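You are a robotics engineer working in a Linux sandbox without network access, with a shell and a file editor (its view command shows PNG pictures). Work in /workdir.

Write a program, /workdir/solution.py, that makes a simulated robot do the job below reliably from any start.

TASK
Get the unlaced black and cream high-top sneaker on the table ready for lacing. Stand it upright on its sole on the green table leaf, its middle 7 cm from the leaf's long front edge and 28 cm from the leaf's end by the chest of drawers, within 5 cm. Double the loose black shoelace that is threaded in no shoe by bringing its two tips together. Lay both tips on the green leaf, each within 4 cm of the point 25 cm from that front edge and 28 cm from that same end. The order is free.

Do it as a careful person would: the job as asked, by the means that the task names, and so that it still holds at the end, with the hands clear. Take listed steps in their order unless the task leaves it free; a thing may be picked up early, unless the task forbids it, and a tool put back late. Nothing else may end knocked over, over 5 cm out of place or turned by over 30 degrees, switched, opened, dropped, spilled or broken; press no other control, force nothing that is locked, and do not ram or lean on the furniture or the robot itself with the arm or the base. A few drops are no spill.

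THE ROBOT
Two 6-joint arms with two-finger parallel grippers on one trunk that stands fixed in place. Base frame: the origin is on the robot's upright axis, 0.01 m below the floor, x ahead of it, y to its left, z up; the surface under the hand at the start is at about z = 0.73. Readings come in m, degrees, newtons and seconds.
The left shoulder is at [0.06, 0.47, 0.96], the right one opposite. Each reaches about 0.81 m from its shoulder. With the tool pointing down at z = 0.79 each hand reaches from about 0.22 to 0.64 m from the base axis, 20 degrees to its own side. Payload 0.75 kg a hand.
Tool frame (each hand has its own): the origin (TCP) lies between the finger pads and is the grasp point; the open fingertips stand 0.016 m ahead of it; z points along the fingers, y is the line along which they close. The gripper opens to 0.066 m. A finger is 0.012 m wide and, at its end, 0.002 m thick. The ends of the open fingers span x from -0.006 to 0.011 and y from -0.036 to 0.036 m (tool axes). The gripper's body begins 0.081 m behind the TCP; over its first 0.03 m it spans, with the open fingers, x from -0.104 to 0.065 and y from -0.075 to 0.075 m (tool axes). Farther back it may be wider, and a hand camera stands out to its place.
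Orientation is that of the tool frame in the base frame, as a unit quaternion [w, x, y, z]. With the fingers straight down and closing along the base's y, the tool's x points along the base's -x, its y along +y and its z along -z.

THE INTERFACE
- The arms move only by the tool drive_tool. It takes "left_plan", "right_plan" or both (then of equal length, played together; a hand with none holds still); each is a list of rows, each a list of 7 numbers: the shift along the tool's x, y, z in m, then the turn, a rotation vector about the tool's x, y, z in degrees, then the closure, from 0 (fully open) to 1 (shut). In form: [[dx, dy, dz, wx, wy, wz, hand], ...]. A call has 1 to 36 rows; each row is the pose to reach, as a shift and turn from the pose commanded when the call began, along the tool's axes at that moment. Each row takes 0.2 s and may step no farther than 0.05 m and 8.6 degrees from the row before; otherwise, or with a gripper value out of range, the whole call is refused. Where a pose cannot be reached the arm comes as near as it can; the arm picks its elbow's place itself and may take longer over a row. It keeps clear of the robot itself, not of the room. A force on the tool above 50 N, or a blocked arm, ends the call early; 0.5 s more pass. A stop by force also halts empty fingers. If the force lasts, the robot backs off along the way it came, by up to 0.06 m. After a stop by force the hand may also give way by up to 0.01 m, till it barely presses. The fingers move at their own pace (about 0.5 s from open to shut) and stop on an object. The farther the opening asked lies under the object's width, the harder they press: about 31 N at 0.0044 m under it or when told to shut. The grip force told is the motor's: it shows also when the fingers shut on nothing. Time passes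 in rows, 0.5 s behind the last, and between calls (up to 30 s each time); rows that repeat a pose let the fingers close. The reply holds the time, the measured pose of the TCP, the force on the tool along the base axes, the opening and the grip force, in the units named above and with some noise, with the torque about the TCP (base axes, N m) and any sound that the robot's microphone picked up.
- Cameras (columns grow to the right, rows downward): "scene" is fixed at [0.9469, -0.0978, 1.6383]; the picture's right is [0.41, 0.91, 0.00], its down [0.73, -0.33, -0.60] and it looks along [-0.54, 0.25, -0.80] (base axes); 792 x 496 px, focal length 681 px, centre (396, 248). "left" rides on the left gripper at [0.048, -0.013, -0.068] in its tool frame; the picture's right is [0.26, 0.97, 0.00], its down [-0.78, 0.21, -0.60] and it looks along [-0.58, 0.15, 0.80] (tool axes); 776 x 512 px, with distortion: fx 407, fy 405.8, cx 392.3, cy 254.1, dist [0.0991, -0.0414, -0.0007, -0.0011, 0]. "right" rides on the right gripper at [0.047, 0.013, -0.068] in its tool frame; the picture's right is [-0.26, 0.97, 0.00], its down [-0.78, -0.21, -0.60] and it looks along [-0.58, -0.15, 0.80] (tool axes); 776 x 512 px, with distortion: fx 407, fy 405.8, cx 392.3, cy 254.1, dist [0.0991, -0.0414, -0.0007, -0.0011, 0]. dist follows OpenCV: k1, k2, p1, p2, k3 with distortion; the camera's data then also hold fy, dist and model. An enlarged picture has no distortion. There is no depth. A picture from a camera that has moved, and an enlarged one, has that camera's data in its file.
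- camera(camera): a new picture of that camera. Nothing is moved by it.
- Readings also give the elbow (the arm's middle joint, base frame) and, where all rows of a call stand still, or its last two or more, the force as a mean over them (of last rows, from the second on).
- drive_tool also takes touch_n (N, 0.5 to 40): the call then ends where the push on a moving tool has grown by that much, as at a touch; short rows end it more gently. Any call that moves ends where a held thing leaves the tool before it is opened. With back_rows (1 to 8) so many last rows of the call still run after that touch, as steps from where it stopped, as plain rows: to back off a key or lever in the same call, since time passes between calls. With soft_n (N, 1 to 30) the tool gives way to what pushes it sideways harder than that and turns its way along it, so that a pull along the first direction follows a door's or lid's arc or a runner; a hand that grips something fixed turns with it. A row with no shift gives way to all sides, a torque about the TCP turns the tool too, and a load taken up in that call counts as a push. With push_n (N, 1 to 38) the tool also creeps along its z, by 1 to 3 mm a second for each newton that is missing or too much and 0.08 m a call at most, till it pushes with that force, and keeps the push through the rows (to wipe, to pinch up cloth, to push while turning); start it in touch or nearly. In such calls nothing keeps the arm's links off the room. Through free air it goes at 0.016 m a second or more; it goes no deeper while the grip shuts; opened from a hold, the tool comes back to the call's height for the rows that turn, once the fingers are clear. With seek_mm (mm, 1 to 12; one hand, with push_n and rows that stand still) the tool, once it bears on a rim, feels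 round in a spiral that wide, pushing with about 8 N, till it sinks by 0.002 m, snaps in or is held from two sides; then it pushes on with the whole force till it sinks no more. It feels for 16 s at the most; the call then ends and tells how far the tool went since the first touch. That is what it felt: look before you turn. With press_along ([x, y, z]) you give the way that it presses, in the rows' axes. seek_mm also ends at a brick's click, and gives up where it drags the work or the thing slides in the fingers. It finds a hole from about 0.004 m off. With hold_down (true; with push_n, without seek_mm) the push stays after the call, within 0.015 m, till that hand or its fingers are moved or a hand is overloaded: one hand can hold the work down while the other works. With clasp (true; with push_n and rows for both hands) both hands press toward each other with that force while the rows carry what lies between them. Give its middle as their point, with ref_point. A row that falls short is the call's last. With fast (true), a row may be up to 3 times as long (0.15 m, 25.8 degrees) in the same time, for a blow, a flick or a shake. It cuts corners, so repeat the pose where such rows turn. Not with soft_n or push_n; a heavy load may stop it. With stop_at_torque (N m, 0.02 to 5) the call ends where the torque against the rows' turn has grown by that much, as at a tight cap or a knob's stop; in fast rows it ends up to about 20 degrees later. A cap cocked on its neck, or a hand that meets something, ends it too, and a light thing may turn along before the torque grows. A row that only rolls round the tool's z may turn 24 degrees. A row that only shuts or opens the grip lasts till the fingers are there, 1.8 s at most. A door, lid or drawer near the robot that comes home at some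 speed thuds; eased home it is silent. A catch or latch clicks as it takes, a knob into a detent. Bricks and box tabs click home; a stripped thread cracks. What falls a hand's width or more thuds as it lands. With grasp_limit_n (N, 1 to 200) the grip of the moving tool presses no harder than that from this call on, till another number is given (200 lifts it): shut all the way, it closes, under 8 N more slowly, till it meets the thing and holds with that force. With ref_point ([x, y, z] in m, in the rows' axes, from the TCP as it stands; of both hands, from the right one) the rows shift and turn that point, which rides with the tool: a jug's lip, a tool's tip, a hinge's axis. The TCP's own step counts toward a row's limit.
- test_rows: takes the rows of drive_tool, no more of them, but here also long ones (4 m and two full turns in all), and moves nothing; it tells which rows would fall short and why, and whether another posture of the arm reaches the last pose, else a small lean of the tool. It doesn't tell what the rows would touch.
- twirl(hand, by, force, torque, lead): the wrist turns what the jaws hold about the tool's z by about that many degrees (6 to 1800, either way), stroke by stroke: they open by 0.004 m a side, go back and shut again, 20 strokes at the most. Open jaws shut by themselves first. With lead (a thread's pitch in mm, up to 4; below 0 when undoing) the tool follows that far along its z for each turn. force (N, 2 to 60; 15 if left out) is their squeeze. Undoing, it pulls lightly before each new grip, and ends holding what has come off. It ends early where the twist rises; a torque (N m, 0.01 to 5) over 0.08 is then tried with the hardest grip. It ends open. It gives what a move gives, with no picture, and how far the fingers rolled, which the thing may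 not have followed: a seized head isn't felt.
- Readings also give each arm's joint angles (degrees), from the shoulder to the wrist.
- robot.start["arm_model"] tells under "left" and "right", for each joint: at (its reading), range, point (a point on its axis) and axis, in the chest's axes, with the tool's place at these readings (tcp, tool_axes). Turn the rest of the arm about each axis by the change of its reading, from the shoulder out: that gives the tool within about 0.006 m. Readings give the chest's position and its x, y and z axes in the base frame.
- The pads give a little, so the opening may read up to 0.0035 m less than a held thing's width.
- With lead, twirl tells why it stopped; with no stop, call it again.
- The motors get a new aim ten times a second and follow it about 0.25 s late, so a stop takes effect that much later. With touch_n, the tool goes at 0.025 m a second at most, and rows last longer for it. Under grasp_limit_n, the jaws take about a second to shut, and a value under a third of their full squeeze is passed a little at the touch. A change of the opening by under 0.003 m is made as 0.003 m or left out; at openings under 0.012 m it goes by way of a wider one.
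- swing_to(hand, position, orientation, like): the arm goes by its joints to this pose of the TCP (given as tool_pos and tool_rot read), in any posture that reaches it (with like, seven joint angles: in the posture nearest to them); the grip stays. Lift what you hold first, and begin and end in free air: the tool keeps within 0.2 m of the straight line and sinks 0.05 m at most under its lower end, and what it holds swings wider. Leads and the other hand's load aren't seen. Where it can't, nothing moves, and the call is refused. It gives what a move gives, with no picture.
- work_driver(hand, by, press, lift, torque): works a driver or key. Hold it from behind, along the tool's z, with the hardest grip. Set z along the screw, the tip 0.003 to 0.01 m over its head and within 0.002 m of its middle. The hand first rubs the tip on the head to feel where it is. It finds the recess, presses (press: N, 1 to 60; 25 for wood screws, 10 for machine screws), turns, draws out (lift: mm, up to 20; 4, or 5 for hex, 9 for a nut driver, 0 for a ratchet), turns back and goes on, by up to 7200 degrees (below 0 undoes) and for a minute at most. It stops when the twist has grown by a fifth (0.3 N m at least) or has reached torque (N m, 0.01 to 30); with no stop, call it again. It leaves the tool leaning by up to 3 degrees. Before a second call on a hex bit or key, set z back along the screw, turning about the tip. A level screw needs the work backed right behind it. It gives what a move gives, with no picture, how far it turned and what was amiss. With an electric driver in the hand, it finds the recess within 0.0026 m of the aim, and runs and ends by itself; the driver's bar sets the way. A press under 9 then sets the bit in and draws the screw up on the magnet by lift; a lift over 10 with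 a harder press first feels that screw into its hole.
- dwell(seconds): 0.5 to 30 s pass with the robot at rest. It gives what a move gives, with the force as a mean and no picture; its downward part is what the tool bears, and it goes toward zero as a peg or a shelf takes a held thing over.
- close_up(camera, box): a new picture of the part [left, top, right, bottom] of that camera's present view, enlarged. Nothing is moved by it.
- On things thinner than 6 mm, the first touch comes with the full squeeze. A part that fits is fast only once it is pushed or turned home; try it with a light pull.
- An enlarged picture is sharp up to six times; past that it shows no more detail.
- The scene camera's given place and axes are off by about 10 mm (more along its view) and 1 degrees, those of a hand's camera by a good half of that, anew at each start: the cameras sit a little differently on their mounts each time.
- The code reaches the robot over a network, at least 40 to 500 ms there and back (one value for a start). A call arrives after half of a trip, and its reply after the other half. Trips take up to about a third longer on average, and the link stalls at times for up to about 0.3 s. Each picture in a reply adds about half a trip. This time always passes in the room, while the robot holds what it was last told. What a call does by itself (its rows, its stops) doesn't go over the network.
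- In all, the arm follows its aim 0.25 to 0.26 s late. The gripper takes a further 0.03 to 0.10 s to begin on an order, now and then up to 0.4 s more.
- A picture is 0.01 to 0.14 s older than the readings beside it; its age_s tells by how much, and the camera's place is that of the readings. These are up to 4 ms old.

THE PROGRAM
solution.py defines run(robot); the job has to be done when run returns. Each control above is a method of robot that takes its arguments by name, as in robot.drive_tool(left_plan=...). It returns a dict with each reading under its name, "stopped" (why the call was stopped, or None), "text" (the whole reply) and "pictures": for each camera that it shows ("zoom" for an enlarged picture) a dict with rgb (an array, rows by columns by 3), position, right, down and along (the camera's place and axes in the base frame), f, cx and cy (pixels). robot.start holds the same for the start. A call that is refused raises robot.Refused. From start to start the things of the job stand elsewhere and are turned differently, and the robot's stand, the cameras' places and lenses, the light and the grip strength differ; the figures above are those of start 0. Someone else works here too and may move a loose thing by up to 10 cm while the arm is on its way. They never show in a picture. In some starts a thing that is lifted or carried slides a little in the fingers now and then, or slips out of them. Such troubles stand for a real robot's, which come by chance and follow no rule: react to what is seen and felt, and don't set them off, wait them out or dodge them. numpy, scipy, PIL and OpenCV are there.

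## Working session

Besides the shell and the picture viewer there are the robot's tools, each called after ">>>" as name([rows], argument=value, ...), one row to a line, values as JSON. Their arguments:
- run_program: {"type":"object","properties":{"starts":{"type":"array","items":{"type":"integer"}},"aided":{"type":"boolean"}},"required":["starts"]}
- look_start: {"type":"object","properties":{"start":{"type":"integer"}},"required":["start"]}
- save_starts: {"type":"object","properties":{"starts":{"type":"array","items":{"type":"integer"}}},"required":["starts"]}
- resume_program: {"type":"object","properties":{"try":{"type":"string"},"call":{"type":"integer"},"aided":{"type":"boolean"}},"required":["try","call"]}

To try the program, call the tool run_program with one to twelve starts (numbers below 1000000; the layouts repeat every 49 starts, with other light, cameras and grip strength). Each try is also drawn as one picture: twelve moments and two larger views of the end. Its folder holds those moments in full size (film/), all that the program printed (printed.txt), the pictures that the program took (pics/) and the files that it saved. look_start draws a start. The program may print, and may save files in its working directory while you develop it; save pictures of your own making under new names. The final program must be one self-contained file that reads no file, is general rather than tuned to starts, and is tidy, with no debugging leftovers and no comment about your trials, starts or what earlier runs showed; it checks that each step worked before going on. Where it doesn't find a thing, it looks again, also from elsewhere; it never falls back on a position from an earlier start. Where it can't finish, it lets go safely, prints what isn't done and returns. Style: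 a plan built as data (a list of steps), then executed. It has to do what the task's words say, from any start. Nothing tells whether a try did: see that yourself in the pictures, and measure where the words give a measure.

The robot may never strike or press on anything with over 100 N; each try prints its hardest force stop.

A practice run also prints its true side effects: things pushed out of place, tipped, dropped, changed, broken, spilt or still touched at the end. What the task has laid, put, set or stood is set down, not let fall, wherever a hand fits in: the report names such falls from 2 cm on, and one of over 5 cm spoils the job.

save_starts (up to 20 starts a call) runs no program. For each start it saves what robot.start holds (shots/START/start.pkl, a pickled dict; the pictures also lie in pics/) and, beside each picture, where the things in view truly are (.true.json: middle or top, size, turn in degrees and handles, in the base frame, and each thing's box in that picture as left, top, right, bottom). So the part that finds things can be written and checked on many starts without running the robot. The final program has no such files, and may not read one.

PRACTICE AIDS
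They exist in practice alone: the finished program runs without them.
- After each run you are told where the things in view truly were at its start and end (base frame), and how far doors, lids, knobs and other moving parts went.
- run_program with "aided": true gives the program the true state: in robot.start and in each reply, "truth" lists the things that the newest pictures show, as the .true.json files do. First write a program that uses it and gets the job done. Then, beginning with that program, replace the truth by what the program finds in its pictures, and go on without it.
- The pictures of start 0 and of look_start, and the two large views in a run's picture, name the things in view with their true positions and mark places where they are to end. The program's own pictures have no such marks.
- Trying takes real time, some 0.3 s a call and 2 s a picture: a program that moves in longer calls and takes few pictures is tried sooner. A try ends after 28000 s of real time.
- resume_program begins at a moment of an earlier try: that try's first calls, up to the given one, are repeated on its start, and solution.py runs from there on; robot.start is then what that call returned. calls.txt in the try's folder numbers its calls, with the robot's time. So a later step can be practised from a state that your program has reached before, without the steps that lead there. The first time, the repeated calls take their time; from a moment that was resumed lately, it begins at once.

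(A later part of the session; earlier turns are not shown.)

```bash
cd /workdir; cat src/p1*.py src/p2*.py
```

```text
# ---------------------------------------------------------------- pictures

def blur(image, sigma):
    return cv2.GaussianBlur(image, (0, 0), sigma)


def sample(image, pixels, outside=0.0):
    """The image's values at any array of (column, row) places."""
    flat = np.asarray(pixels, np.float32).reshape(-1, 2)
    padded = np.vstack([flat, np.zeros((1024 - len(flat) % 1024, 2), np.float32)]).reshape(-1, 1024, 2)
    values = cv2.remap(image, padded, None, cv2.INTER_LINEAR, borderValue=outside)
    return values.ravel()[:len(flat)].reshape(np.shape(pixels)[:-1])


def camera_pose(picture):
    axes = np.array([picture["right"], picture["down"], picture["along"]], float).T
    return frame(Rotation.from_matrix(axes).as_matrix(), picture["position"])


class Lens:
    def __init__(self, picture):
        self.focal = np.array([picture["f"], picture.get("fy", picture["f"])])
        self.centre = np.array([picture["cx"], picture["cy"]])
        self.distortion = np.array(picture.get("dist", np.zeros(5)), float)
        self.shape = picture["rgb"].shape[:2]

    def pixels(self, points):
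        depth = np.maximum(points[..., 2], 1e-3)
        x, y = points[..., 0] / depth, points[..., 1] / depth
        k1, k2, p1, p2, k3 = self.distortion
        r = np.minimum(x * x + y * y, 1.5)
        return np.stack([x * k + 2 * p1 * x * y + p2 * (r + 2 * x * x),
                         y * k + 2 * p2 * x * y + p1 * (r + 2 * y * y)], -1) * self.focal + self.centre

    def rays(self, pixels):
        if not len(pixels):
            return np.zeros((0, 3))
        plain = (np.asarray(pixels, float) - self.centre) / self.focal
        xy = cv2.undistortPoints(plain.reshape(-1, 1, 2), np.eye(3), self.distortion).reshape(-1, 2)
        return np.c_[xy, np.ones(len(xy))]


def finger_outlines(opening):
    """The edges of both fingers as the hand's camera sees them, in the tool's frame."""
    back = np.linspace(0, 0.045, 12)[:, None]
    edge = np.vstack([[0.0086, 0, FINGERTIP] + back[::-1] * [0.251, 0.292, -1],
                      [-0.0012, 0, FINGERTIP] + back * [-0.272, 0.051, -1]]) + [0, opening / 2, 0]
    return np.array([edge * [1, -1, 1], edge])


def finger_mask(lens, mount, opening):
    mask = np.zeros(lens.shape, np.uint8)
    for side, outline in zip((-1, 1), finger_outlines(opening)):
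        q = lens.pixels(apply(inv(mount), outline))
        beyond = [q[-1] + 600 * unit(q[-1] - q[-2]), [lens.centre[0] + side * 1500, 1500], q[0] + 600 * unit(q[0] - q[1])]
        cv2.fillPoly(mask, [np.vstack([q, beyond]).round().astype(np.int32)], 1)
    return mask


class View:
    """A hand's picture, sorted into green, bright and black by measures that shadows and exposure leave alone."""

    def __init__(self, picture, mount, opening=OPEN):
        self.lens, self.pose = Lens(picture), None
        fingers = finger_mask(self.lens, mount, opening)
        self.free = cv2.dilate(fingers, cv2.getStructuringElement(cv2.MORPH_ELLIPSE, (15, 15))) == 0
        rgb = blur(picture["rgb"].astype(np.float32), 0.7)
        tint = np.log(rgb + 4) - np.log(rgb[..., :1] + 4)
        tint -= np.median(tint[fingers > 0], axis=0)
        light = rgb.mean(2)
        leaf = (blur(tint[..., 1], 2) > 0.12) & self.free & (light < 140)
        if leaf.sum() > 3000:
            level, shade = np.median(light[leaf]), np.median(tint[..., 1][leaf])
        else:
            level, shade = np.percentile(light[self.free], 80) / 4, 0.28
        self.light = light / np.float32(level)
        self.green = tint[..., 1] / np.float32(shade)
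        self.yellow = -tint[..., 2]
        self.bright = np.clip((self.light - 1.2) / 1.2, 0, 1)
        self.black = np.clip(1 - np.clip(self.green, 0, 1) - self.bright, 0, 1)

    def pixels(self, points):
        return self.lens.pixels(apply(inv(self.pose), points.reshape(-1, 3))).reshape(points.shape[:-1] + (2,))

    def known(self, image):
        """The image with nan where the fingers hide the room."""
        return np.where(self.free, image, np.nan).astype(np.float32)


def fit_mount(pictures, mount):
    """The camera's true place on its hand, from where the open fingers show."""
    views = [View(picture, mount) for picture in pictures]
    room, lens, outlines = np.mean([1 - view.black for view in views], 0), views[0].lens, finger_outlines(OPEN)

    def contrast(offset, image, gap):
        q = lens.pixels((outlines - place_of(mount) - offset[..., None, None, :]) @ mount[:3, :3])
        middle, way = (q[..., 1:, :] + q[..., :-1, :]) / 2, unit(np.diff(q, axis=-2))
        out = gap * way[..., ::-1] * [1, -1] * np.array([1, -1])[:, None, None]
        step = sample(image, middle + out, np.nan) - sample(image, middle - out, np.nan)
        step = np.nan_to_num(np.minimum(step, 0.5))
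        return step.sum((-1, -2)) + 3 * step[..., step.shape[-1] // 2].sum(-1)

    offsets = vec(*grid(*[np.linspace(-0.016, 0.016, 25)] * 3))
    offset = offsets[contrast(offsets, blur(room, 3), 6).argmax()]
    for sigma, gap in ((2.5, 4), (1.2, 2)):
        image = blur(room, sigma)
        offset = polish(lambda d: -contrast(d, image, gap), offset, 0.0007)
    return shifted(mount, offset)


# ---------------------------------------------------------------- the leaf

# The green top's front, back and end borders: a point on each, its way with the green to the right, and its normal.
BORDER_POINT = np.array([[0.006, 0, 0], [0.294, 0, 0], [0, 0.001, 0]])
BORDER_WAY = np.array([[0, 1, 0], [0, -1, 0], [-1, 0, 0]])
BORDER_NORMAL = np.array([[1, 0, 0], [1, 0, 0], [0, 1, 0]])


def border_rays(view):
    """Rays through the places where green meets the light rim, and rays a little farther along that border."""
    edges = cv2.Canny(np.clip(np.sqrt(view.light) * 100, 0, 255).astype(np.uint8), 30, 60, L2gradient=True) > 0
    rows, columns = np.nonzero(edges & view.free)
    smooth, green, q = blur(view.light, 1.5), blur(view.green, 1.5), vec(columns, rows)
    out = unit(vec(cv2.Sobel(smooth, -1, 1, 0)[rows, columns], cv2.Sobel(smooth, -1, 0, 1)[rows, columns]))
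    inner, outer = q - 5 * out, q + 3 * out
    good = ((sample(green, inner) > 0.5) & (sample(view.light, inner) < 1.7) & (sample(view.light, outer) > 1.8)
            & (sample(green, outer) < 0.5) & (sample(view.yellow, outer) < 0.12))
    every = max(1, good.sum() // 500)
    q, out = q[good][::every], out[good][::every]
    return view.lens.rays(q), view.lens.rays(q + 3 * out[:, ::-1] * [-1, 1])


def on_table(camera, rays):
    ways = rays @ camera[:3, :3].T
    return place_of(camera) - ways * camera[2, 3] / np.minimum(ways[:, 2:], -0.05)


def border_kinds(camera, rays, further, cosine):
    """Which border each piece runs along (-1 for none), and how far beside it it lies."""
    points = on_table(camera, rays)
    agreement = unit(on_table(camera, further) - points) @ BORDER_WAY.T
    kind = np.where(agreement.max(1) > cosine, agreement.argmax(1), -1)
    return kind, ((points - BORDER_POINT[kind]) * BORDER_NORMAL[kind]).sum(1)


def rough_leaf(cameras, borders, height=0.72):
    """The leaf's pose in the base frame to a few centimetres, by a vote of its borders; None if it is not seen."""
    best, bins = (0, None), np.arange(-1, 1, 0.005)
    for yaw in rad(np.arange(-70, 71, 2)):
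        leaf = planar(0, 0, yaw, height)
        kind, beside = np.hstack([border_kinds(inv(leaf) @ camera, *rays, 0.99) for camera, rays in zip(cameras, borders)])
        votes = [np.convolve(np.histogram(beside[which], bins)[0], np.bartlett(19), "same")
                 for which in ((kind == 0) | (kind == 1), kind == 2)]
        score = sum(np.sqrt(vote.max()) for vote in votes)
        if score > best[0] and min(vote.max() for vote in votes) > 30:
            best = score, leaf @ planar(*[bins[vote.argmax()] for vote in votes], 0)
    return best[1]


def off_border(camera, rays, kind):
    """The rays' angles (milliradians) off the borders that they should meet."""
    normal = np.cross(BORDER_POINT[kind] - place_of(camera), BORDER_WAY[kind]) @ camera[:3, :3]
    return 1000 * (normal * rays).sum(1) / norm(normal[:, :2], axis=1)


def straight_part(rays):
    """Two rays that stand for the longest straight run among many, and how many lie in that run."""
    xy = rays[:, :2]
    first, second = np.random.default_rng(0).integers(len(xy), size=(2, 200))
    normal = unit(xy[first] - xy[second])[:, ::-1] * [-1, 1]
    near = (abs(normal @ xy.T - (normal * xy[first]).sum(1)[:, None]) < 0.003) & (first != second)[:, None]
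    run = xy[near[near.sum(1).argmax()]]
    way = np.linalg.svd(run - run.mean(0), full_matrices=False)[2][0]
    return np.c_[run.mean(0) + np.outer([-1, 1], way) * (run @ way).std(), [1, 1]], len(run)


class Atlas:
    """Where the leaf stands and by how much each arm's joints are off their readings, learnt from borders and touches."""
    JOINT_ERROR = rad([0.4, 0.4, 0.5, 2, 1.5, 3])
    PASSING_ERROR = np.r_[rad([0.1, 0.12, 0.15, 0.4, 0.4, 0.6]), [0.001] * 3]

    def __init__(self, leaf):
        self.prior = self.state = np.r_[place_of(leaf), yaw_of(leaf), np.zeros(12)]
        self.spread = np.r_[0.03, 0.03, 0.012, 0.06, self.JOINT_ERROR, self.JOINT_ERROR]
        self.covariance, self.findings = np.diag(self.spread ** 2), []

    @property
    def leaf(self):
        return planar(*self.state[[0, 1, 3, 2]])

    @classmethod
    def locator(cls, hand, reading):
        """The tool's true pose at a reading, as a function of the state and of that moment's own errors."""
        twists, first = joint_twists(hand, reading), 4 + 6 * HANDS.index(hand)

        def locate(state, passing=np.zeros(9)):
            passing = passing * cls.PASSING_ERROR
            error = (state[first:first + 6] + passing[:6]) @ twists
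            tool = frame(turn(error[:3]) @ reading[:3, :3], place_of(reading) + error[3:] + passing[6:])
            return inv(planar(*state[[0, 1, 3, 2]])) @ tool
        return locate

    def true(self, hand, reading):
        return self.locator(hand, reading)(self.state)

    def reading(self, hand, tool):
        """What the arm has to read for its tool to be at a pose."""
        reading = self.leaf @ tool
        for _ in range(2):
            reading = reading @ inv(self.true(hand, reading)) @ tool
        return reading

    def learn(self, locate, misfit):
        """Take in a measurement: a misfit of the tool's pose, in standard deviations. Gives that pose as a function."""
        slope = jacobian(lambda passing: misfit(locate(self.state, passing)), np.zeros(9), 1e-3)[1]
        noise = slope @ slope.T + np.eye(len(slope))
        weight = inv(np.linalg.cholesky(noise))
        self.findings.append(lambda state: weight @ misfit(locate(state)))
        for _ in range(2):
            value, change = jacobian(lambda state: np.concatenate(
                [(state - self.prior) / self.spread] + [finding(state) for finding in self.findings]), self.state)
            self.covariance = inv(change.T @ change)
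            self.state = self.state - self.covariance @ change.T @ value
        return lambda: locate(self.state, -slope.T @ np.linalg.solve(noise, misfit(locate(self.state))))

    def learn_borders(self, locate, mount, rays, further):
        """Take in the borders that a picture shows. Gives the tool's pose at that picture as a function."""
        kind, _ = border_kinds(locate(self.state) @ mount, rays, further, 0.95)
        off, change = jacobian(lambda state: off_border(locate(state) @ mount, rays, kind), self.state)
        likely = off ** 2 < 3.5 ** 2 * (((change @ self.covariance) * change).sum(1) + 100)
        lines = []
        for border in range(3):
            chosen = likely & (kind == border)
            if chosen.sum() >= 20:
                ends, count = straight_part(rays[chosen])
                if count >= 20 and norm(ends[0] - ends[1]) > 0.04:
                    lines += [(end, border, 1 + 7.5 / np.sqrt(count)) for end in ends]
        if not lines:
            return lambda: locate(self.state)
        ends, borders, errors = map(np.array, zip(*lines))
        return self.learn(locate, lambda tool: off_border(tool @ mount, ends, borders) / errors)


# ---------------------------------------------------------------- the sneaker

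# Its cross sections in its own frame (x toward the toe, from its middle): half width, height, middle and squareness.
SHOE_X, SHOE_WIDTH, SHOE_HEIGHT, SHOE_MIDDLE = 0.001 * np.array([
    [-144, -138, -131, -122, -105, -80, -55, -35, -15, 10, 35, 60, 90, 120, 137, 144],
    [2, 21, 28, 34, 40, 42, 40, 39, 40, 46, 51, 54, 51, 38, 22, 2],
    [25, 84, 134, 145, 151, 151, 147, 139, 122, 92, 77, 65, 56, 50, 40, 25],
    [0, 0, -1, -1, -1, -1, 1, 3, 4, 4, 3, 0, -2, -3, -3, -3]])
SHOE_POWER = [2.6, 2.3, 2, 3, 6.6, 12, 10, 4.3, 2.8, 2.4, 2.6, 2.6, 2.4, 2.6, 2.6, 2.6]
SHOE_BOXES = [((-0.144, -0.044, 0), (-0.025, 0.044, 0.15)), ((-0.025, -0.044, 0), (0.005, 0.044, 0.125)),
              ((0.005, -0.052, 0), (0.05, 0.052, 0.098)), ((0.05, -0.052, 0), (0.144, 0.052, 0.068))]
COLLAR, RIM = planar(-0.08, -0.001, 0), np.array([0.044, 0.032])
Skin = namedtuple("Skin", "points areas cream")


def shoe_section(x):
    return [np.interp(x, SHOE_X, column) for column in (SHOE_WIDTH, SHOE_HEIGHT, SHOE_MIDDLE, SHOE_POWER)]


def in_shoe(points):
    x, y, z = np.moveaxis(points, -1, 0)
    width, height, middle, power = shoe_section(x)
    return abs((y - middle) / width) ** power + abs(z / height) ** power < 1


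def evenly(curve, count):
    """Points at equal distances along a curve."""
    way = np.r_[0, np.cumsum(norm(np.diff(curve, axis=0), axis=1))]
    return vec(*[np.interp(np.linspace(0, way[-1], count), way, column) for column in curve.T])


def shoe_skin(step):
    """Points on the sneaker, their outward normals scaled by area, and which of them are cream."""
    cos, sin = np.cos(np.linspace(0, np.pi, 90)), np.sin(np.linspace(0, np.pi, 90))
    mesh = []
    for x in evenly(vec(SHOE_X, SHOE_WIDTH), int(0.36 / step))[:, 0]:
        width, height, middle, power = shoe_section(x)
        radius = (abs(cos) ** power + abs(sin) ** power) ** (-1 / power)
        mesh.append(evenly(vec(x, middle + width * radius * cos, height * radius * sin), int(0.3 / step)))
    mesh = np.array(mesh)
    points = ((mesh[1:, 1:] + mesh[:-1, 1:] + mesh[1:, :-1] + mesh[:-1, :-1]) / 4).reshape(-1, 3)
    areas = np.cross(mesh[:-1, 1:] - mesh[1:, :-1], mesh[1:, 1:] - mesh[:-1, :-1]).reshape(-1, 3) / 2
    x, _, z = points.T
    side = (x > -0.088) & (x < 0.02) & (z < np.interp(x, [-0.088, -0.045, 0.02], [0.096, 0.101, 0.068]))
    cap = (x > 0.069) & (x < 0.128) & (z > 0.044)
    return Skin(points, areas, (z < 0.033) | side | cap)


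COARSE_SKIN, FINE_SKIN = shoe_skin(0.02), shoe_skin(0.005)


def unhidden(view, shoe):
    """The skin without what the sneaker itself hides from a view."""
    points = FINE_SKIN.points
    sight = unit(apply(inv(shoe), place_of(view.pose)) - points) * np.linspace(0.03, 0.18, 6)[:, None, None]
    shown = ~in_shoe(points + 0.003 * unit(FINE_SKIN.areas) + sight).any(0)
    return Skin(*[part[shown] for part in FINE_SKIN])


def shoe_match(view, images, poses, skin):
    """The solid angle in which a view agrees with the sneaker at each pose, less that in which it does not; and that seen."""
    towards = apply(inv(poses), place_of(view.pose)[None]) - skin.points
    facing = np.maximum((towards * skin.areas).sum(-1), 0) / norm(towards, axis=-1) ** 3
    pixels = view.pixels(apply(poses, skin.points))
    agreement = np.empty(facing.shape, np.float32)
    for image, part in zip(images, (~skin.cream, skin.cream)):
        agreement[..., part] = sample(image, pixels[..., part, :], np.nan)
    return np.nansum(facing * agreement, -1), (facing * ~skin.cream * np.isfinite(agreement)).sum(-1)


def shoe_images(view, sigma):
    black = view.black * np.clip(1.5 - view.yellow / 0.15, 0, 1)
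    not_cream = np.clip(black + np.clip(view.green, 0, 1), 0, 1)
    return [view.known(blur(image, sigma)) for image in (np.minimum(3 * black - 1, 1), -not_cream)]


def find_shoe(views, xs, ys, yaws, expected=None):
    """The upright sneaker's pose among these places, how well it fits (1 at best), and the solid angle seen of its black.
    What the views leave open is settled by the expected pose."""
    def total(images, poses, skins):
        return np.sum([shoe_match(view, pair, poses, skin) for view, pair, skin in zip(views, images, skins)], 0)

    def merit(images, poses, skins):
        score = total(images, poses, skins)[0]
        if expected is None:
            return score
        off = apart(poses, expected) ** 2 + apart(poses @ COLLAR, expected @ COLLAR) ** 2
        return score * (1 - 0.3 * off / (off + 0.03 ** 2))

    places = vec(*grid(xs, ys, yaws))
    rough, sharp = [[shoe_images(view, sigma / view.pose[2, 3]) for view in views] for sigma in (2.2, 0.8)]
    scores = np.concatenate([merit(rough, planar(*part.T), [COARSE_SKIN] * len(views))
                             for part in np.array_split(places, 1 + len(places) // 2000)])
    fits = []
    for _ in range(3):
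        fit = places[scores.argmax()]
        scores[(norm(places[:, :2] - fit[:2], axis=1) < 0.03) & (abs(wrap(places[:, 2] - fit[2])) < 0.6)] = -np.inf
        for step in (0.008, 0.003):
            skins = [unhidden(view, planar(*fit)) for view in views]
            fit = polish(lambda p: -merit(sharp, planar(*p), skins), fit, step * np.array([1, 1, 10]))
        fits.append((merit(sharp, planar(*fit), skins), *total(sharp, planar(*fit), skins), fit))
    _, score, seen, fit = max(fits, key=lambda entry: entry[0])
    return planar(*fit), score / max(seen, 1e-3), seen
```

```bash
cd /workdir; cat src/p3*.py; cat dev/wrap.py dev/rep.py dev/c8.py dev/ed.py dev/build.py
```

```text
# ---------------------------------------------------------------- the lace

CELL = 0.001
STRIDE = 0.006
AREA = np.array([[0.0, -0.04], [0.56, 0.84]])
AREA_POINTS = vec(*np.meshgrid(*[np.arange(*span, CELL) for span in AREA.T], indexing="ij"), 0.0015)
Tip = namedtuple("Tip", "pose score course")


def cells(points):
    return ((points[..., :2] - AREA[0]) / CELL)[..., ::-1]


def ink_map(view, shoe):
    """How black each spot of the table is; nan where the view does not show it."""
    pixels_per_cell = view.lens.focal[0] * CELL / view.pose[2, 3]
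    image = view.known(blur(view.black, max(0.3, 0.4 * pixels_per_cell)))
    if shoe is not None:
        points = FINE_SKIN.points
        for part in (points[:, 0] < -0.02, abs(points[:, 0] - 0.01) < 0.05, points[:, 0] > 0.04):
            outline = view.pixels(apply(shoe, points[part] * [1.06, 1.2, 1.05])).clip(-5000, 5000)
            cv2.fillConvexPoly(image, cv2.convexHull(outline.astype(np.int32)), np.nan)
    ink = sample(image, view.pixels(AREA_POINTS), np.nan)
    ink[norm(AREA_POINTS - place_of(view.pose), axis=-1) > 1.8 * view.pose[2, 3]] = np.nan
    ground = cv2.morphologyEx(blur(np.nan_to_num(ink), 1), cv2.MORPH_OPEN, np.ones((13, 13), np.uint8))
    ground = np.minimum(blur(ground, 2), 0.5)
    return (ink - ground) / (1 - ground)


def arc(centre, radius, half_angle, count, middle=0.0):
    angles = middle + np.linspace(-half_angle, half_angle, count)
    return vec(centre + radius * np.cos(angles), radius * np.sin(angles), 0)


# Around an aglet (x toward its free end): the aglet itself, the bare table beside its free half, and where the lace goes on.
CORE = vec(np.linspace(-0.009, 0.0095, 9), 0, 0)
HALO = np.vstack([arc(0.009, 0.0055, np.pi / 2, 9), arc(0.009, 0.009, 0.5, 5),
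                  vec(*grid([-0.001, 0.002, 0.005], [-0.0055, 0.0055]), 0)])
TAIL = arc(-0.011, 0.012, 1.6, 15, np.pi)
ACROSS = vec(*grid(np.linspace(-0.005, 0.007, 7), np.linspace(-0.006, 0.006, 13)), 0)
SEAMS = np.array([0.007, 0.3045])


def strands(ink):
    """The ink that belongs to long, narrow lines on the table."""
    dark = ((ink > 0.5) & (AREA_POINTS[..., 1] > 0)).astype(np.uint8)
    blobs = cv2.morphologyEx(dark, cv2.MORPH_OPEN, cv2.getStructuringElement(cv2.MORPH_ELLIPSE, (17, 17)))
    _, labels, stats, _ = cv2.connectedComponentsWithStats(dark & ~cv2.dilate(blobs, np.ones((25, 25), np.uint8)))
    long = (stats[:, cv2.CC_STAT_AREA] > 100) & (np.arange(len(stats)) > 0)
    return np.where(long[labels], ink, 0 * ink)


def aglet_score(ink, strand, poses):
    core, halo, tail = [sample(image, cells(apply(poses, part)), np.nan)
                        for image, part in ((ink, CORE), (ink, HALO), (strand, TAIL))]
    line = (core.mean(-1) + np.sort(core, -1)[..., :2].mean(-1)) / 2
    goes_on = np.nan_to_num(tail, nan=0.3).max(-1)
    return np.nan_to_num(np.minimum(line, goes_on) - halo.max(-1) - 0.2 * halo.mean(-1), nan=-1)


def follow(ink, aglet):
    """The lace's course from an aglet's free end on, stride by stride, as far as it shows as a narrow line."""
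    course, heading = list(apply(aglet, vec(0.012 - STRIDE * np.arange(5), 0, 0))), yaw_of(aglet) + np.pi
    bends = rad(np.arange(-50, 51, 10))
    while len(course) < 50:
        steps = planar(*course[-1][:2], heading + bends)
        line, left, right = sample(ink, cells(apply(steps, vec(STRIDE, [0, 0.009, -0.009], 0))), np.nan).T
        scores = np.nan_to_num(line - 0.7 * np.fmin(left, right) - 0.1 * bends ** 2)
        if scores.max() < 0.25:
            break
        course.append(apply(steps[scores.argmax()], [STRIDE, 0, 0]))
        heading += bends[scores.argmax()]
    return np.array(course)


def find_tips(ink):
    """The lace's free ends: poses at the aglets' middles, with x toward the end. The clearest comes first."""
    strand, smooth = strands(ink), blur(ink, 1.2)
    spots = AREA_POINTS[(ink > 0.25) & (AREA_POINTS[..., 1] > -0.012)]
    ring = arc(0, 0.008, np.pi * 15 / 16, 16)
    around = sample(ink, cells(spots[:, None] + ring), 1.0)
    ends = around.mean(1) < 0.3
    spots, inward = spots[ends], np.clip(around[ends] - 0.2, 0, 1) @ ring
    yaws = bearing(-inward)[:, None] + rad([-16, -8, 0, 8, 16])
    poses = (planar(spots[:, :1], spots[:, 1:2], yaws) @ planar(-0.009, 0, 0)).reshape(-1, 4, 4)
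    scores, tips = aglet_score(ink, strand, poses), []
    while len(scores) and scores.max() > 0.12 and len(tips) < 10:
        seed = poses[scores.argmax()]
        fit = planar(*polish(lambda p: -aglet_score(ink, strand, planar(*p)), np.r_[seed[:2, 3], yaw_of(seed)],
                             np.array([0.001, 0.001, 0.06])))
        width = np.nansum(sample(ink, cells(apply(fit, ACROSS)), np.nan)) / 7 * CELL
        tips.append(Tip(fit, float(aglet_score(ink, strand, fit) - 400 * max(width - 0.0038, 0)), follow(smooth, fit)))
        scores[apart(poses, seed) < 0.007] = 0

    def genuine(tip):
        """Not the table's seam, nor a part of the things behind the leaf, nor the ribbon where it narrows into an aglet."""
        return (tip.score > 0.12 and abs(tip.course[:5, :1] - SEAMS).max(0).min() > 0.004
                and distance_to(LOW_THINGS, tip.course[:1]) > 0
                and not any(norm(tip.course[0] - other.course[4]) < 0.008 for other in tips))

    return sorted(filter(genuine, tips), key=lambda tip: -tip.score)


def still_black(ink, tip):
    """Whether lace lies about where a tip should be."""
    poses = tip.pose @ planar(*grid(*[np.linspace(-0.008, 0.008, 9)] * 2, rad(np.arange(-40, 41, 10))))
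    return np.nan_to_num(sample(ink, cells(apply(poses, CORE)), np.nan).mean(-1)).max() > 0.5


def moved_to(tip, spot):
    """A tip as it comes to rest when drawn to a spot: the end keeps its bend, and the lace behind it lines up with the pull."""
    def behind(way):
        last = min(int(way / STRIDE), len(tip.course) - 1)
        return tip.course[last] + (way - last * STRIDE) * unit(tip.course[last] - tip.course[last - 4])

    here, there = place_of(tip.pose), np.r_[spot, 0]
    by = bearing(there - behind(max(0.07, norm(there - here)))) - bearing(here - behind(0.07))
    pose = planar(*spot, yaw_of(tip.pose) + by)
    return Tip(pose, tip.score, apply(pose @ inv(tip.pose), tip.course[:13]))


def goal_for(tip, laid):
    """How a tip is to lie: just to its own side of the goal, or close beside the other tip without touching its lace."""
    if not laid:
        return moved_to(tip, TIP_GOAL + [0, 0.009 * np.sign(tip.pose[1, 3] - TIP_GOAL[1])])

    def cost(goal):
        gap = norm(goal.course[:, None] - laid[0].course, axis=-1).min()
        return ((norm(goal.pose[:2, 3] - TIP_GOAL) / 0.016) ** 4 + (apart(goal.pose, laid[0].pose) / 0.016) ** 2
                + (max(0.014 - gap, 0) / 0.004) ** 2)

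    return min((moved_to(tip, TIP_GOAL + shift) for shift in vec(*grid(*[np.linspace(-0.02, 0.02, 11)] * 2))), key=cost)


import sys,pickle,time,functools,traceback
sys.path.insert(0,'/workdir/dev')
import numpy as np, cv2
import sol
from sol import *
np.set_printoptions(precision=3,suppress=True,linewidth=220)
def pack(r):
    r=dict(r); r.pop('text',None)
    if r.get('pictures'): r['pictures']={k:{**p,'rgb':cv2.imencode('.png',p['rgb'])[1]} for k,p in r['pictures'].items()}
    return r
def unpack(r):
    r=dict(r)
    if r.get('pictures'): r['pictures']={k:{**p,'rgb':cv2.imdecode(p['rgb'],1)} for k,p in r['pictures'].items()}
    return r
class Log:
    def __init__(s,robot,out=None):
        s.r=robot; s.start=robot.start; s.Refused=robot.Refused; s.log=[('start',{},pack(robot.start))]; s.things={}; s.tips=[]; s.last={}; s.out=out or open('diag.txt','w'); s.see(robot.start); s.npic=0; s.views=[]; s.job=None; s.close=0; s.keep=False
    def see(s,r):
        s.last.update(r)
        if r.get('pictures'):
            s.fresh=r.get('truth') or []
            for t in s.fresh: s.things[t['name']]=t
    def __getattr__(s,name):
        def call(**kw):
            r=getattr(s.r,name)(**kw); s.log.append((name,kw,pack(r))); s.see(r); s.npic+=name=='camera'; return r
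        return call
    def say(s,*a): print(f"[{len(s.log)-1} {s.last['time_s']:.0f}s p{s.npic}]",*a,file=s.out,flush=True)
    def leaf(s):
        L=s.things['table front leaf']; a=np.radians(L['yaw']); u=-np.array([np.cos(a),np.sin(a)])
        if u[1]<0: u=-u
        v=np.array([u[1],-u[0]]); o=np.array(L['top'][:2])-u*L['size'][0]/2-v*L['size'][1]/2
        return planar(o[0],o[1],np.arctan2(v[1],v[0]),L['top'][2])
    def true(s,name):
        if 'table front leaf' not in s.things: return []
        return [(inv(s.leaf())@planar(*t['centre'][:2],rad(t['yaw']),t['centre'][2]),t['tilt']) for t in s.fresh if t['name']==name]
def P(T): return 'None' if T is None else f"({T[0,3]*1000:.0f},{T[1,3]*1000:.0f},{T[2,3]*1000:.0f}|{np.degrees(yaw_of(T)):.0f})"
def after(owner,name,f):
    g=getattr(owner,name); g=getattr(g,'orig',g)
    def w(*a,**k):
        try: r=g(*a,**k)
        except Setback as e: R.say(name,'SETBACK',str(e)[:70]); raise
        f(r,*a,**k); return r
    w.orig=g; setattr(owner,name,w)
def tilt(T): return round(np.degrees(np.arccos(min(1,-T[2,2]))))
def hook(log):
    global R; R=log
    tr=lambda n:' '.join(P(T)+f't{t}' for T,t in R.true(n))
    def looked(v,job,arm): R.job=job; v.rgb=R.last['pictures'][arm.hand]['rgb']; v.n=R.npic; v.hand=arm.hand; v.true_shoe=R.true('high-top sneaker'); v.true_tips=R.true('lace tip'); v.shoe=job.shoe; R.views.append(v) if R.keep else None
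    after(Job,'look',looked)
    def stock(r,job,views):
        R.job=job
        R.say('stock shoe',P(job.shoe),'true',tr('high-top sneaker'),'leads',' '.join(P(t.pose)+f'{t.score:.1f}' for t in job.leads),'true',tr('lace tip'))
    after(Job,'take_stock',stock)
    after(sol,'find_shoe',lambda r,*a,**k:R.say('  find_shoe',P(r[0]),f'fit {r[1]:.2f} seen {r[2]:.4f}','true',tr('high-top sneaker')))
    after(sol,'find_tips',lambda r,*a,**k:R.say('  tips',' '.join(P(t.pose)+f'{t.score:.2f}/{len(t.course)}' for t in r[:5]),'true',tr('lace tip')) if getattr(R,'close',0) else None)
    g=getattr(Job.close_tips,'orig',Job.close_tips)
    def ct(*a,**k):
        R.close=1; r=g(*a,**k); R.close=0; return r
    ct.orig=g; Job.close_tips=ct
    for n in ('plan_shoe','plan_tip'): after(sol,n,lambda r,*a,n=n,**k:R.say(n,r.hand,f'{r.cost:.1f}',P(r.path[0]),tilt(r.path[0]),'->',P(r.path[-1]),tilt(r.path[-1])))
    after(Job,'sort_tips',lambda r,job,*a,**k:R.say('sorted laid',*[P(t.pose) for t in job.laid],'leads',*[P(t.pose) for t in job.leads]))
    F=lambda arm:np.array(R.last[arm.hand+'_force']).round()
    after(Job,'touch_down',lambda r,job,arm,tool,*a,**k:R.say('touch',P(job.tool(arm)),'aim',P(tool),F(arm)))
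    after(Job,'carry',lambda r,job,arm,*a,**k:R.say('carried',P(job.tool(arm)),arm.opening))
    after(Arm,'grip',lambda r,arm,o,*a,**k:R.say('grip',arm.hand,o,'->',arm.opening,P(R.job.tool(arm)) if R.job else '',F(arm)) if o==0 else None)
    def peek(tag,arm):
        if arm.opening>0.006 and R.things: R.r.camera and R.see(R.r.camera(camera='scene')); R.say('   peek',tag,tr('high-top sneaker'),f'o{arm.opening*1000:.1f}')
    def gripped(r,arm,o,*a,**k):
        if o==0: R.say('grip',arm.hand,arm.opening,P(R.job.tool(arm)),F(arm)); peek('pinch',arm)
    after(Arm,'grip',gripped)
    after(Job,'carry',lambda r,job,arm,*a,**k:(R.say('carried',P(job.tool(arm)),arm.opening),peek('carried',arm)))
    after(Arm,'flex',lambda r,arm,h,w:(R.say('flex',f'{1000*(arm.reading[2,3]-h):.0f}',F(arm),np.degrees(joints(arm.hand,arm.reading)[2]).round()),peek('flex',arm)))
    def driven(r,arm,readings,pace=None,rest=0):
        print(f"{len(R.log)-1} {arm.hand[0]} err",((place_of(arm.reading)-place_of(readings[-1]))*1000).round(),'F',round(norm(F(arm))),'z',round(1000*R.job.tool(arm)[2,3]) if R.job else '','elb',round(np.degrees(joints(arm.hand,arm.reading)[2])),f'o{arm.opening*1000:.1f}',sys._getframe(2).f_code.co_name,file=R.moves,flush=True)
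    R.moves=open('moves.txt','w'); after(Arm,'drive',driven)
    sol.print=lambda *a:(R.say('PRINT',str(a[0])[:110]),print(str(a[0])[:60]))
def run(robot,main=None):
    log=Log(robot); hook(log); t=time.time()
    try:
        (main or sol.run)(log)
        if log.things:
            log.camera(camera='scene'); log.say('END shoe',*[P(T)+f't{t}' for T,t in log.true('high-top sneaker')],'tips',*[P(T) for T,t in log.true('lace tip')],f'real {time.time()-t:.0f} cpu {time.process_time():.0f}')
    finally: pickle.dump(log.log,open('log.pkl','wb'))
class Replay:
    class Refused(Exception): pass
    class End(Exception): pass
    def __init__(s,run):
        s.log=pickle.load(open(f'/workdir/runs/{run}/log.pkl','rb')); s.start=unpack(s.log[0][2]); s.i=0
    def __getattr__(s,name):
        def call(**kw):
            s.i+=1
            if s.i>=len(s.log) or s.log[s.i][0]!=name: raise Replay.End(f'{s.i} {name}')
            return unpack(s.log[s.i][2])
        return call
import sys,glob,re
for d in sorted(sum([glob.glob(f'/workdir/runs/{a}*/') for a in sys.argv[1:]],[]),key=lambda d:(d.split('/')[-2][:3],int(d.split('start')[-1][:-1]))):
    out=d.split('/')[-2].replace('_start',':')
    for l in open(d+'diag.txt'):
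        t,l=l.strip().split('] ',1); l=l.strip(); w=l.split()
        if w[0]=='plan_shoe': out+=f" |{w[1][0]}{float(w[2]):.0f} t{w[4]}"
        elif w[0]=='peek' and len(w)>3: m=re.match(r'\((.*),(.*),(.*)\|(.*)\)t(.*)',w[2]); out+=f" {w[1][0]}[{m[4]} t{m[5]} {w[3][:3]}]"
        elif w[0]=='PRINT' and w[1]!='Done.': out+=' !'+t.split()[0][1:]+l.split(':',1)[1][:34]+('..'+l[-22:] if 'stopped' in l else '')
        elif w[0]=='grip' and float(w[2])<0.006: out+=f' g{float(w[2])*1000:.1f}'
        elif w[0]=='END': out+=' END '+t.split()[1]+' '+re.sub(r' real.*','',l[9:])
    print(out)
from c5 import *
run=sys.argv[1]; log=pickle.load(open(f'/workdir/runs/{run}/log.pkl','rb'))
for rg in sys.argv[2:]:
    a,b=map(int,rg.split('-'))
    for k in range(a,b+1):
        n,kw,r=log[k]
        if n!='drive_tool': continue
        h=[x for x in kw if x.endswith('_plan')][0][:-5]; T=pose(r,h); F=np.array(r[h+'_force']); o=unit(to_wrist(h,T)*[1,1,0]); j=k-1
        while h+'_tool_pos' not in log[j][2]: j-=1
        T0=pose(log[j][2],h); row=np.array(kw[h+'_plan'][-1]); want=joints(h,T0@frame(turn(rad(row[3:6])),row[:3]))-joints(h,T0)
        print(k,len(kw[h+'_plan']),'d',np.degrees(want)[1:3],'q',np.degrees(joints(h,T)),f"z {T[2,3]*1000:.0f} Fr {F@o:.0f} Ft {F@np.cross([0,0,1],o):.0f} Fz {F[2]:.0f}",np.array(r[h+'_wrist_torque']),f"o{r[h+'_opening']*1000:.1f}",(r['stopped'] or '')[8:17],(r['stopped'] or '')[32:50])
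import glob
def path(f): return glob.glob(f'/workdir/src/{f}*.py')[0]
def sub(f,a,b):
    p=path(f); s=open(p).read(); assert s.count(a)==1,(f,a,s.count(a)); open(p,'w').write(s.replace(a,b))
def between(f,a,b,new):
    p=path(f); s=open(p).read(); assert s.count(a)==1,(f,a,s.count(a)); i=s.index(a); j=s.index(b,i+len(a)); open(p,'w').write(s[:i]+new+s[j:])
import glob
open('/workdir/dev/sol.py','w').write(''.join(open(f).read() for f in sorted(glob.glob('/workdir/src/p*.py'))).rstrip('\n')+'\n')
```

```bash
cd /workdir/dev; python3 rep.py 021; grep -n "plan_shoe\|grip\|SETBACK\|peek" ../runs/021_start1/diag.txt | head -20
```

```text
021:1 |r18 t43 p[175 t0 o22] !28 the right hand was stopped: stopp..): the force on the to |r21 t49 p[171 t2 o21] !60 the right hand was stopped: stopp..): the arm was blocked |r18 t43 p[173 t0 o21] !92 the right hand was stopped: stopp..): the force on the to |r14 t42 p[172 t0 o19] !123 the right hand was stopped: stopp..): the arm was blocked |r13 t37 p[167 t1 o19] !154 the right hand was stopped: stopp..): the force on the to |r13 t37 p[163 t1 o19] !185 the right hand was stopped: stopp..): the arm was blocked |r16 t37 p[161 t0 o21] !216 the right hand was stopped: stopp..): the arm was blocked |r13 t42 p[159 t0 o20] !249 the right hand was stopped: stopp..): the force on the to !259 stand the sneaker at its place; l END 608s (287,198,75|155)t0 tips (220,434,1|-175) (202,45,1|159)
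021:5 |l18 t37 p[-174 t2 o20] c[-88 t2 o20] g1.7 g1.7 END 390s (87,278,76|-89)t0 tips (248,285,2|-156) (265,266,2|68)
021:6 |r16 t42 p[-87 t1 o17] c[97 t5 o15] g1.7 g1.5 END 230s (76,260,75|98)t0 tips (245,281,1|-166) (255,267,1|56)
021:10 |l12 t30 p[-99 t1 o29] c[-76 t9 o23] |l0 t5 p[-76 t2 o25] c[-91 t1 o25] g2.0 g2.0 END 306s (82,288,76|-93)t0 tips (246,284,2|-38) (257,277,2|99)
021:12 |l14 t26 p[-131 t0 o20] c[-86 t10 o16] g1.8 g1.8 END 242s (105,282,76|-82)t0 tips (256,291,2|150) (250,273,2|114)
021:18 |r19 t36 !26 a finger did not get into the sne |r19 t36 !47 the sneaker is not where it was |r19 t36 !70 a finger did not get into the sne |r19 t36 !98 a finger did not get into the sne |r16 t30 p[122 t1 o34] c[77 t21 o19] |r0 t5 p[54 t0 o27] c[86 t2 o26] g1.9 g1.9 END 589s (76,274,75|87)t0 tips (255,288,1|-122) (243,269,1|151)
021:20 |l26 t42 p[156 t0 o15] f[157 t0 o15] f[137 t1 o14] |r0 t5 p[138 t1 o29] c[87 t0 o24] g1.8 g2.2 END 319s (80,275,76|88)t0 tips (246,291,2|-155) (244,280,2|-18)
021:22 |r18 t36 !27 a finger did not get into the sne |r26 t26 p[93 t2 o18] f[100 t12 o12] f[120 t15 o12] |l2 t19 p[112 t2 o13] c[85 t5 o13] g1.6 g1.6 g1.9 !255 no further lace tip is to be seen !296 no further lace tip is to be seen !337 no further lace tip is to be seen !374 no further lace tip is to be seen !420 no further lace tip is to be seen !456 no further lace tip is to be seen !458 lay the other tip beside it; see  END 1142s (78,276,76|84)t0 tips (247,274,1|-172) (254,270,3|-15)
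021:28 |r13 t30 !27 a finger did not get into the sne |r8 t24 p[95 t1 o35] c[76 t9 o22] |r1 t5 p[54 t1 o26] c[86 t2 o26] g1.9 g1.7 g1.9 |r0 t5 p[90 t1 o27] c[87 t2 o26] g2.0 g1.8 g1.8 |r4 t5 p[59 t1 o26] c[88 t2 o26] END 874s (79,288,77|89)t2 tips (256,292,2|-36) (242,264,2|65)
021:30 |r17 t43 p[-155 t0 o19] !31 the right hand was stopped: stopp..): the force on the to |r21 t49 p[-169 t1 o19] !67 the right hand was stopped: stopp..): the force on the to |r21 t49 p[-175 t1 o19] !99 the right hand was stopped: stopp..): the arm was blocked |l23 t36 p[-164 t1 o17] f[-164 t0 o17] f[-175 t2 o17] |r2 t13 p[-173 t2 o12] c[88 t1 o14] g1.8 g1.6 END 551s (74,272,76|87)t0 tips (260,292,1|-37) (243,270,1|-134)
021:41 |r13 t30 p[95 t1 o29] !35 the right hand was stopped: stopp..): the held thing left |r2 t8 p[60 t0 o24] c[84 t1 o23] g1.8 g1.8 END 357s (95,273,75|84)t0 tips (254,296,1|-25) (247,266,1|-72)
021:48 |r18 t48 p[169 t2 o20] !28 the right hand was stopped: stopp..): the force on the to |r18 t48 p[167 t1 o20] !60 the right hand was stopped: stopp..): the force on the to |r19 t43 p[164 t1 o21] !92 the right hand was stopped: stopp..): the force on the to |r18 t43 p[161 t1 o21] !124 the right hand was stopped: stopp..): the force on the to |r17 t43 p[157 t3 o20] !158 the right hand was stopped: stopp..): the force on the to |r15 t37 p[153 t0 o21] !190 the right hand was stopped: stopp..): the force on the to |r15 t37 p[148 t1 o21] !222 the right hand was stopped: stopp..): the arm was blocked |r16 t32 p[147 t1 o22] !253 the right hand was stopped: stopp..): the arm was blocked !261 stand the sneaker at its place; l END 586s (283,261,76|143)t0 tips (306,415,2|131) (292,101,2|-4)
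3:[14 31s p4] plan_shoe right 17.6 (421,161,134|-3) 43 -> (48,181,134|-89) 43
6:[26 61s p6] grip right 0.0221 (420,166,133|-2) [-4. -2.  4.]
7:[26 61s p6]    peek pinch (324,196,76|175)t0 o22.1
8:[28 64s p6] drive SETBACK the right hand was stopped: stopped in row 4 (right hand): the force o
9:[28 64s p6] carry SETBACK the right hand was stopped: stopped in row 4 (right hand): the force o
14:[44 100s p10] plan_shoe right 21.2 (417,157,135|-7) 49 -> (48,179,135|-91) 49
17:[58 137s p12] grip right 0.0216 (417,163,135|-6) [-13.  -9.   6.]
18:[58 137s p12]    peek pinch (323,202,78|171)t2 o21.6
19:[60 142s p12] drive SETBACK the right hand was stopped: stopped in row 5 (right hand): the arm was
20:[60 142s p12] carry SETBACK the right hand was stopped: stopped in row 5 (right hand): the arm was
25:[76 177s p16] plan_shoe right 17.6 (410,156,134|-4) 43 -> (48,181,134|-89) 43
28:[89 210s p18] grip right 0.0216 (409,158,133|-3) [-8. -7.  4.]
29:[89 210s p18]    peek pinch (315,193,75|173)t0 o21.6
30:[92 215s p18] drive SETBACK the right hand was stopped: stopped in row 2 (right hand): the force o
31:[92 215s p18] carry SETBACK the right hand was stopped: stopped in row 2 (right hand): the force o
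36:[108 251s p22] plan_shoe right 13.6 (403,147,134|2) 42 -> (46,180,134|-82) 42
39:[121 286s p24] grip right 0.0196 (403,150,133|3) [-4. -2.  4.]
40:[121 286s p24]    peek pinch (310,186,75|172)t0 o19.6
41:[123 290s p24] drive SETBACK the right hand was stopped: stopped in row 5 (right hand): the arm was
42:[123 290s p24] carry SETBACK the right hand was stopped: stopped in row 5 (right hand): the arm was
```

```bash
cd /workdir/dev; cat u4.py; OMP_NUM_THREADS=1 timeout 550 python3 u4.py
```

```text
from u1 import *
from multiprocessing import Pool
np.set_printoptions(precision=2,suppress=True,linewidth=200)
lace=np.zeros(AREA_POINTS.shape[:2],np.float32)
def tilt(T): return round(np.degrees(np.arccos(min(1,-T[2,2]))))
def one(s):
    L=true_leaf(s); Sh=true_shoe(s); Sh[2,3]=0; t=time.time(); out=f'{s}'; G0,aw=collar_grips()
    for k in range(3):
        try:
            p=plan_shoe(L,Sh,lace); G=inv(Sh)@p.path[0]; E=p.path[-1]@inv(G); e=np.degrees(joints(p.hand,L@p.path)[:,2]); i=abs(G0-G).sum((1,2)).argmin()
            out+=f" | {p.hand[0]} {p.cost:.0f} aw{aw[i]:.0f} g{G[0,3]*1000:.0f},{G[1,3]*1000:.0f},{G[2,3]*1000:.0f} t{tilt(G)} e{e[0]:.0f}/{e.min():.0f} {'SW' if p.swing else ''}>{E[0,3]:.2f},{E[1,3]:.2f},{np.degrees(yaw_of(E)):.0f} by{np.degrees(np.unwrap(yaw_of(p.path@inv(G)))[-1]-yaw_of(Sh)):.0f}"
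        except Setback as e: out+=f' {e}'; break
        Sh=E
        if E[0,3]<0.112: break
    return out+f' {time.time()-t:.0f}s'
if __name__=='__main__':
    for o in Pool(4).map(one,[int(a) for a in sys.argv[1:]] or range(49)): print(o)
0 | l 1 aw0 g-126,2,113 t5 e70/70 >0.07,0.28,-90 by-78 1s
1 | r 22 aw17 g-101,26,135 t49 e52/49 >0.07,0.28,90 by-85 0s
2 | r 6 aw2 g-99,31,123 t24 e56/56 >0.07,0.28,90 by-93 1s
3 | r 1 aw0 g-126,2,113 t5 e80/80 >0.09,0.28,90 by2 2s
4 | r 1 aw1 g-126,-3,113 t13 e64/64 >0.07,0.28,90 by-7 1s
5 | l 19 aw12 g-98,-28,133 t37 e51/51 >0.08,0.28,-86 by87 1s
6 | r 17 aw10 g-100,-30,134 t42 e54/54 >0.09,0.28,-82 by13 1s
7 | r 27 aw9 g-88,-32,134 t42 e28/28 SW>0.20,0.30,-92 by20 | l 0 aw0 g-126,2,113 t5 e64/64 >0.07,0.28,-90 by2 1s
8 | r 2 aw2 g-123,-3,113 t12 e59/59 >0.07,0.28,90 by5 1s
9 | l 10 aw8 g-76,-34,126 t42 e54/54 >0.07,0.28,-90 by-33 1s
10 | l 13 aw9 g-123,4,124 t30 e51/51 >0.08,0.28,-90 by9 1s
11 | r 40 aw16 g-90,29,135 t49 e22/22 SW>0.19,0.35,-160 by16 | l 1 aw0 g-92,-34,121 t8 e62/62 >0.07,0.28,-90 by70 1s
12 | l 14 aw10 g-104,-24,130 t26 e50/50 >0.07,0.28,-90 by38 1s
13 | r 2 aw2 g-87,33,122 t19 e62/62 >0.07,0.28,90 by31 1s
14 | l 2 aw1 g-123,-1,113 t7 e63/63 >0.07,0.28,-90 by-75 2s
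15 | r 2 aw2 g-78,30,122 t12 e61/61 >0.07,0.28,90 by2 2s
16 | r 9 aw8 g-115,13,115 t26 e56/56 >0.07,0.28,90 by64 1s
17 | l 25 aw8 g-84,32,126 t42 e31/31 SW>0.16,0.26,62 by-24 | r 0 aw0 g-126,-4,113 t5 e65/65 >0.07,0.28,90 by28 1s
18 | r 17 aw13 g-124,2,124 t30 e50/50 >0.07,0.28,90 by-35 0s
19 | l 29 aw10 g-100,28,134 t42 e27/27 SW>0.23,0.15,73 by-16 | r 0 aw0 g-126,2,113 t5 e64/64 >0.07,0.28,90 by17 1s
20 | l 26 aw8 g-84,-34,126 t42 e37/37 SW>0.17,0.18,122 by-20 | r 0 aw0 g-126,-4,113 t5 e68/68 >0.07,0.28,90 by-32 2s
21 | l 2 aw1 g-126,1,113 t13 e62/62 >0.09,0.28,-86 by-2 1s
22 | r 17 aw13 g-123,-8,124 t36 e52/52 >0.07,0.28,90 by-15 1s
23 | r 9 aw8 g-76,32,126 t42 e57/57 >0.07,0.28,90 by37 1s
24 | r 2 aw2 g-123,-3,113 t12 e60/60 >0.07,0.28,90 by-0 1s
25 | r 4 aw3 g-123,-6,113 t18 e58/58 >0.07,0.28,90 by-15 1s
26 | r 14 aw8 g-90,-28,124 t32 e53/53 >0.09,0.28,86 by173 2s
27 | l 5 aw4 g-81,-33,123 t30 e59/59 >0.07,0.28,-90 by-19 1s
28 | r 14 aw9 g-125,-6,124 t30 e51/51 >0.08,0.28,90 by-13 1s
29 | l 27 aw10 g-100,28,134 t42 e30/30 SW>0.27,0.21,65 by-16 | r 0 aw0 g-126,2,113 t5 e67/67 >0.07,0.28,90 by25 2s
30 | r 22 aw6 g-81,31,125 t36 e36/36 SW>0.21,0.32,-137 by12 | l 1 aw1 g-94,-34,121 t13 e61/61 >0.07,0.28,-90 by47 2s
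31 | r 2 aw1 g-126,1,113 t13 e61/61 >0.07,0.28,90 by90 1s
32 | l 9 aw5 g-123,-4,114 t18 e50/50 >0.07,0.28,-90 by28 1s
33 | l 10 aw8 g-115,-15,115 t26 e55/55 >0.07,0.28,-90 by-58 2s
34 | r 0 aw0 g-126,2,113 t5 e84/84 >0.07,0.28,90 by40 1s
35 | l 13 aw9 g-107,-21,121 t26 e51/51 >0.07,0.28,-90 by37 1s
36 | r 29 aw12 g-78,31,134 t48 e34/34 SW>0.18,0.35,-133 by16 | l 1 aw0 g-92,-34,121 t8 e68/68 >0.07,0.28,-90 by43 1s
37 | r 5 aw4 g-90,-32,124 t30 e56/56 >0.07,0.28,-90 by-2 1s
38 | r 3 aw3 g-123,-6,113 t18 e60/60 >0.07,0.28,90 by4 1s
39 | l 3 aw2 g-72,-35,123 t24 e57/57 >0.07,0.28,-90 by-19 1s
40 | r 4 aw3 g-123,-6,113 t18 e58/58 >0.07,0.28,90 by-1 1s
41 | r 13 aw9 g-123,-6,124 t30 e52/52 >0.09,0.28,86 by-7 1s
42 | r 5 aw4 g-81,31,123 t30 e58/58 >0.07,0.28,90 by21 1s
43 | l 2 aw1 g-126,1,113 t13 e61/61 >0.09,0.28,-90 by-2 1s
44 | r 1 aw0 g-126,-1,113 t8 e58/58 >0.07,0.28,90 by3 1s
45 | r 4 aw2 g-123,-3,113 t12 e62/62 >0.09,0.28,82 by1 1s
46 | l 6 aw5 g-123,-4,114 t18 e58/58 >0.07,0.28,-90 by15 0s
47 | r 4 aw3 g-123,-6,113 t18 e60/60 >0.09,0.28,90 by-9 0s
48 | r 17 aw13 g-101,27,134 t48 e51/51 >0.07,0.28,90 by-84 1s
```

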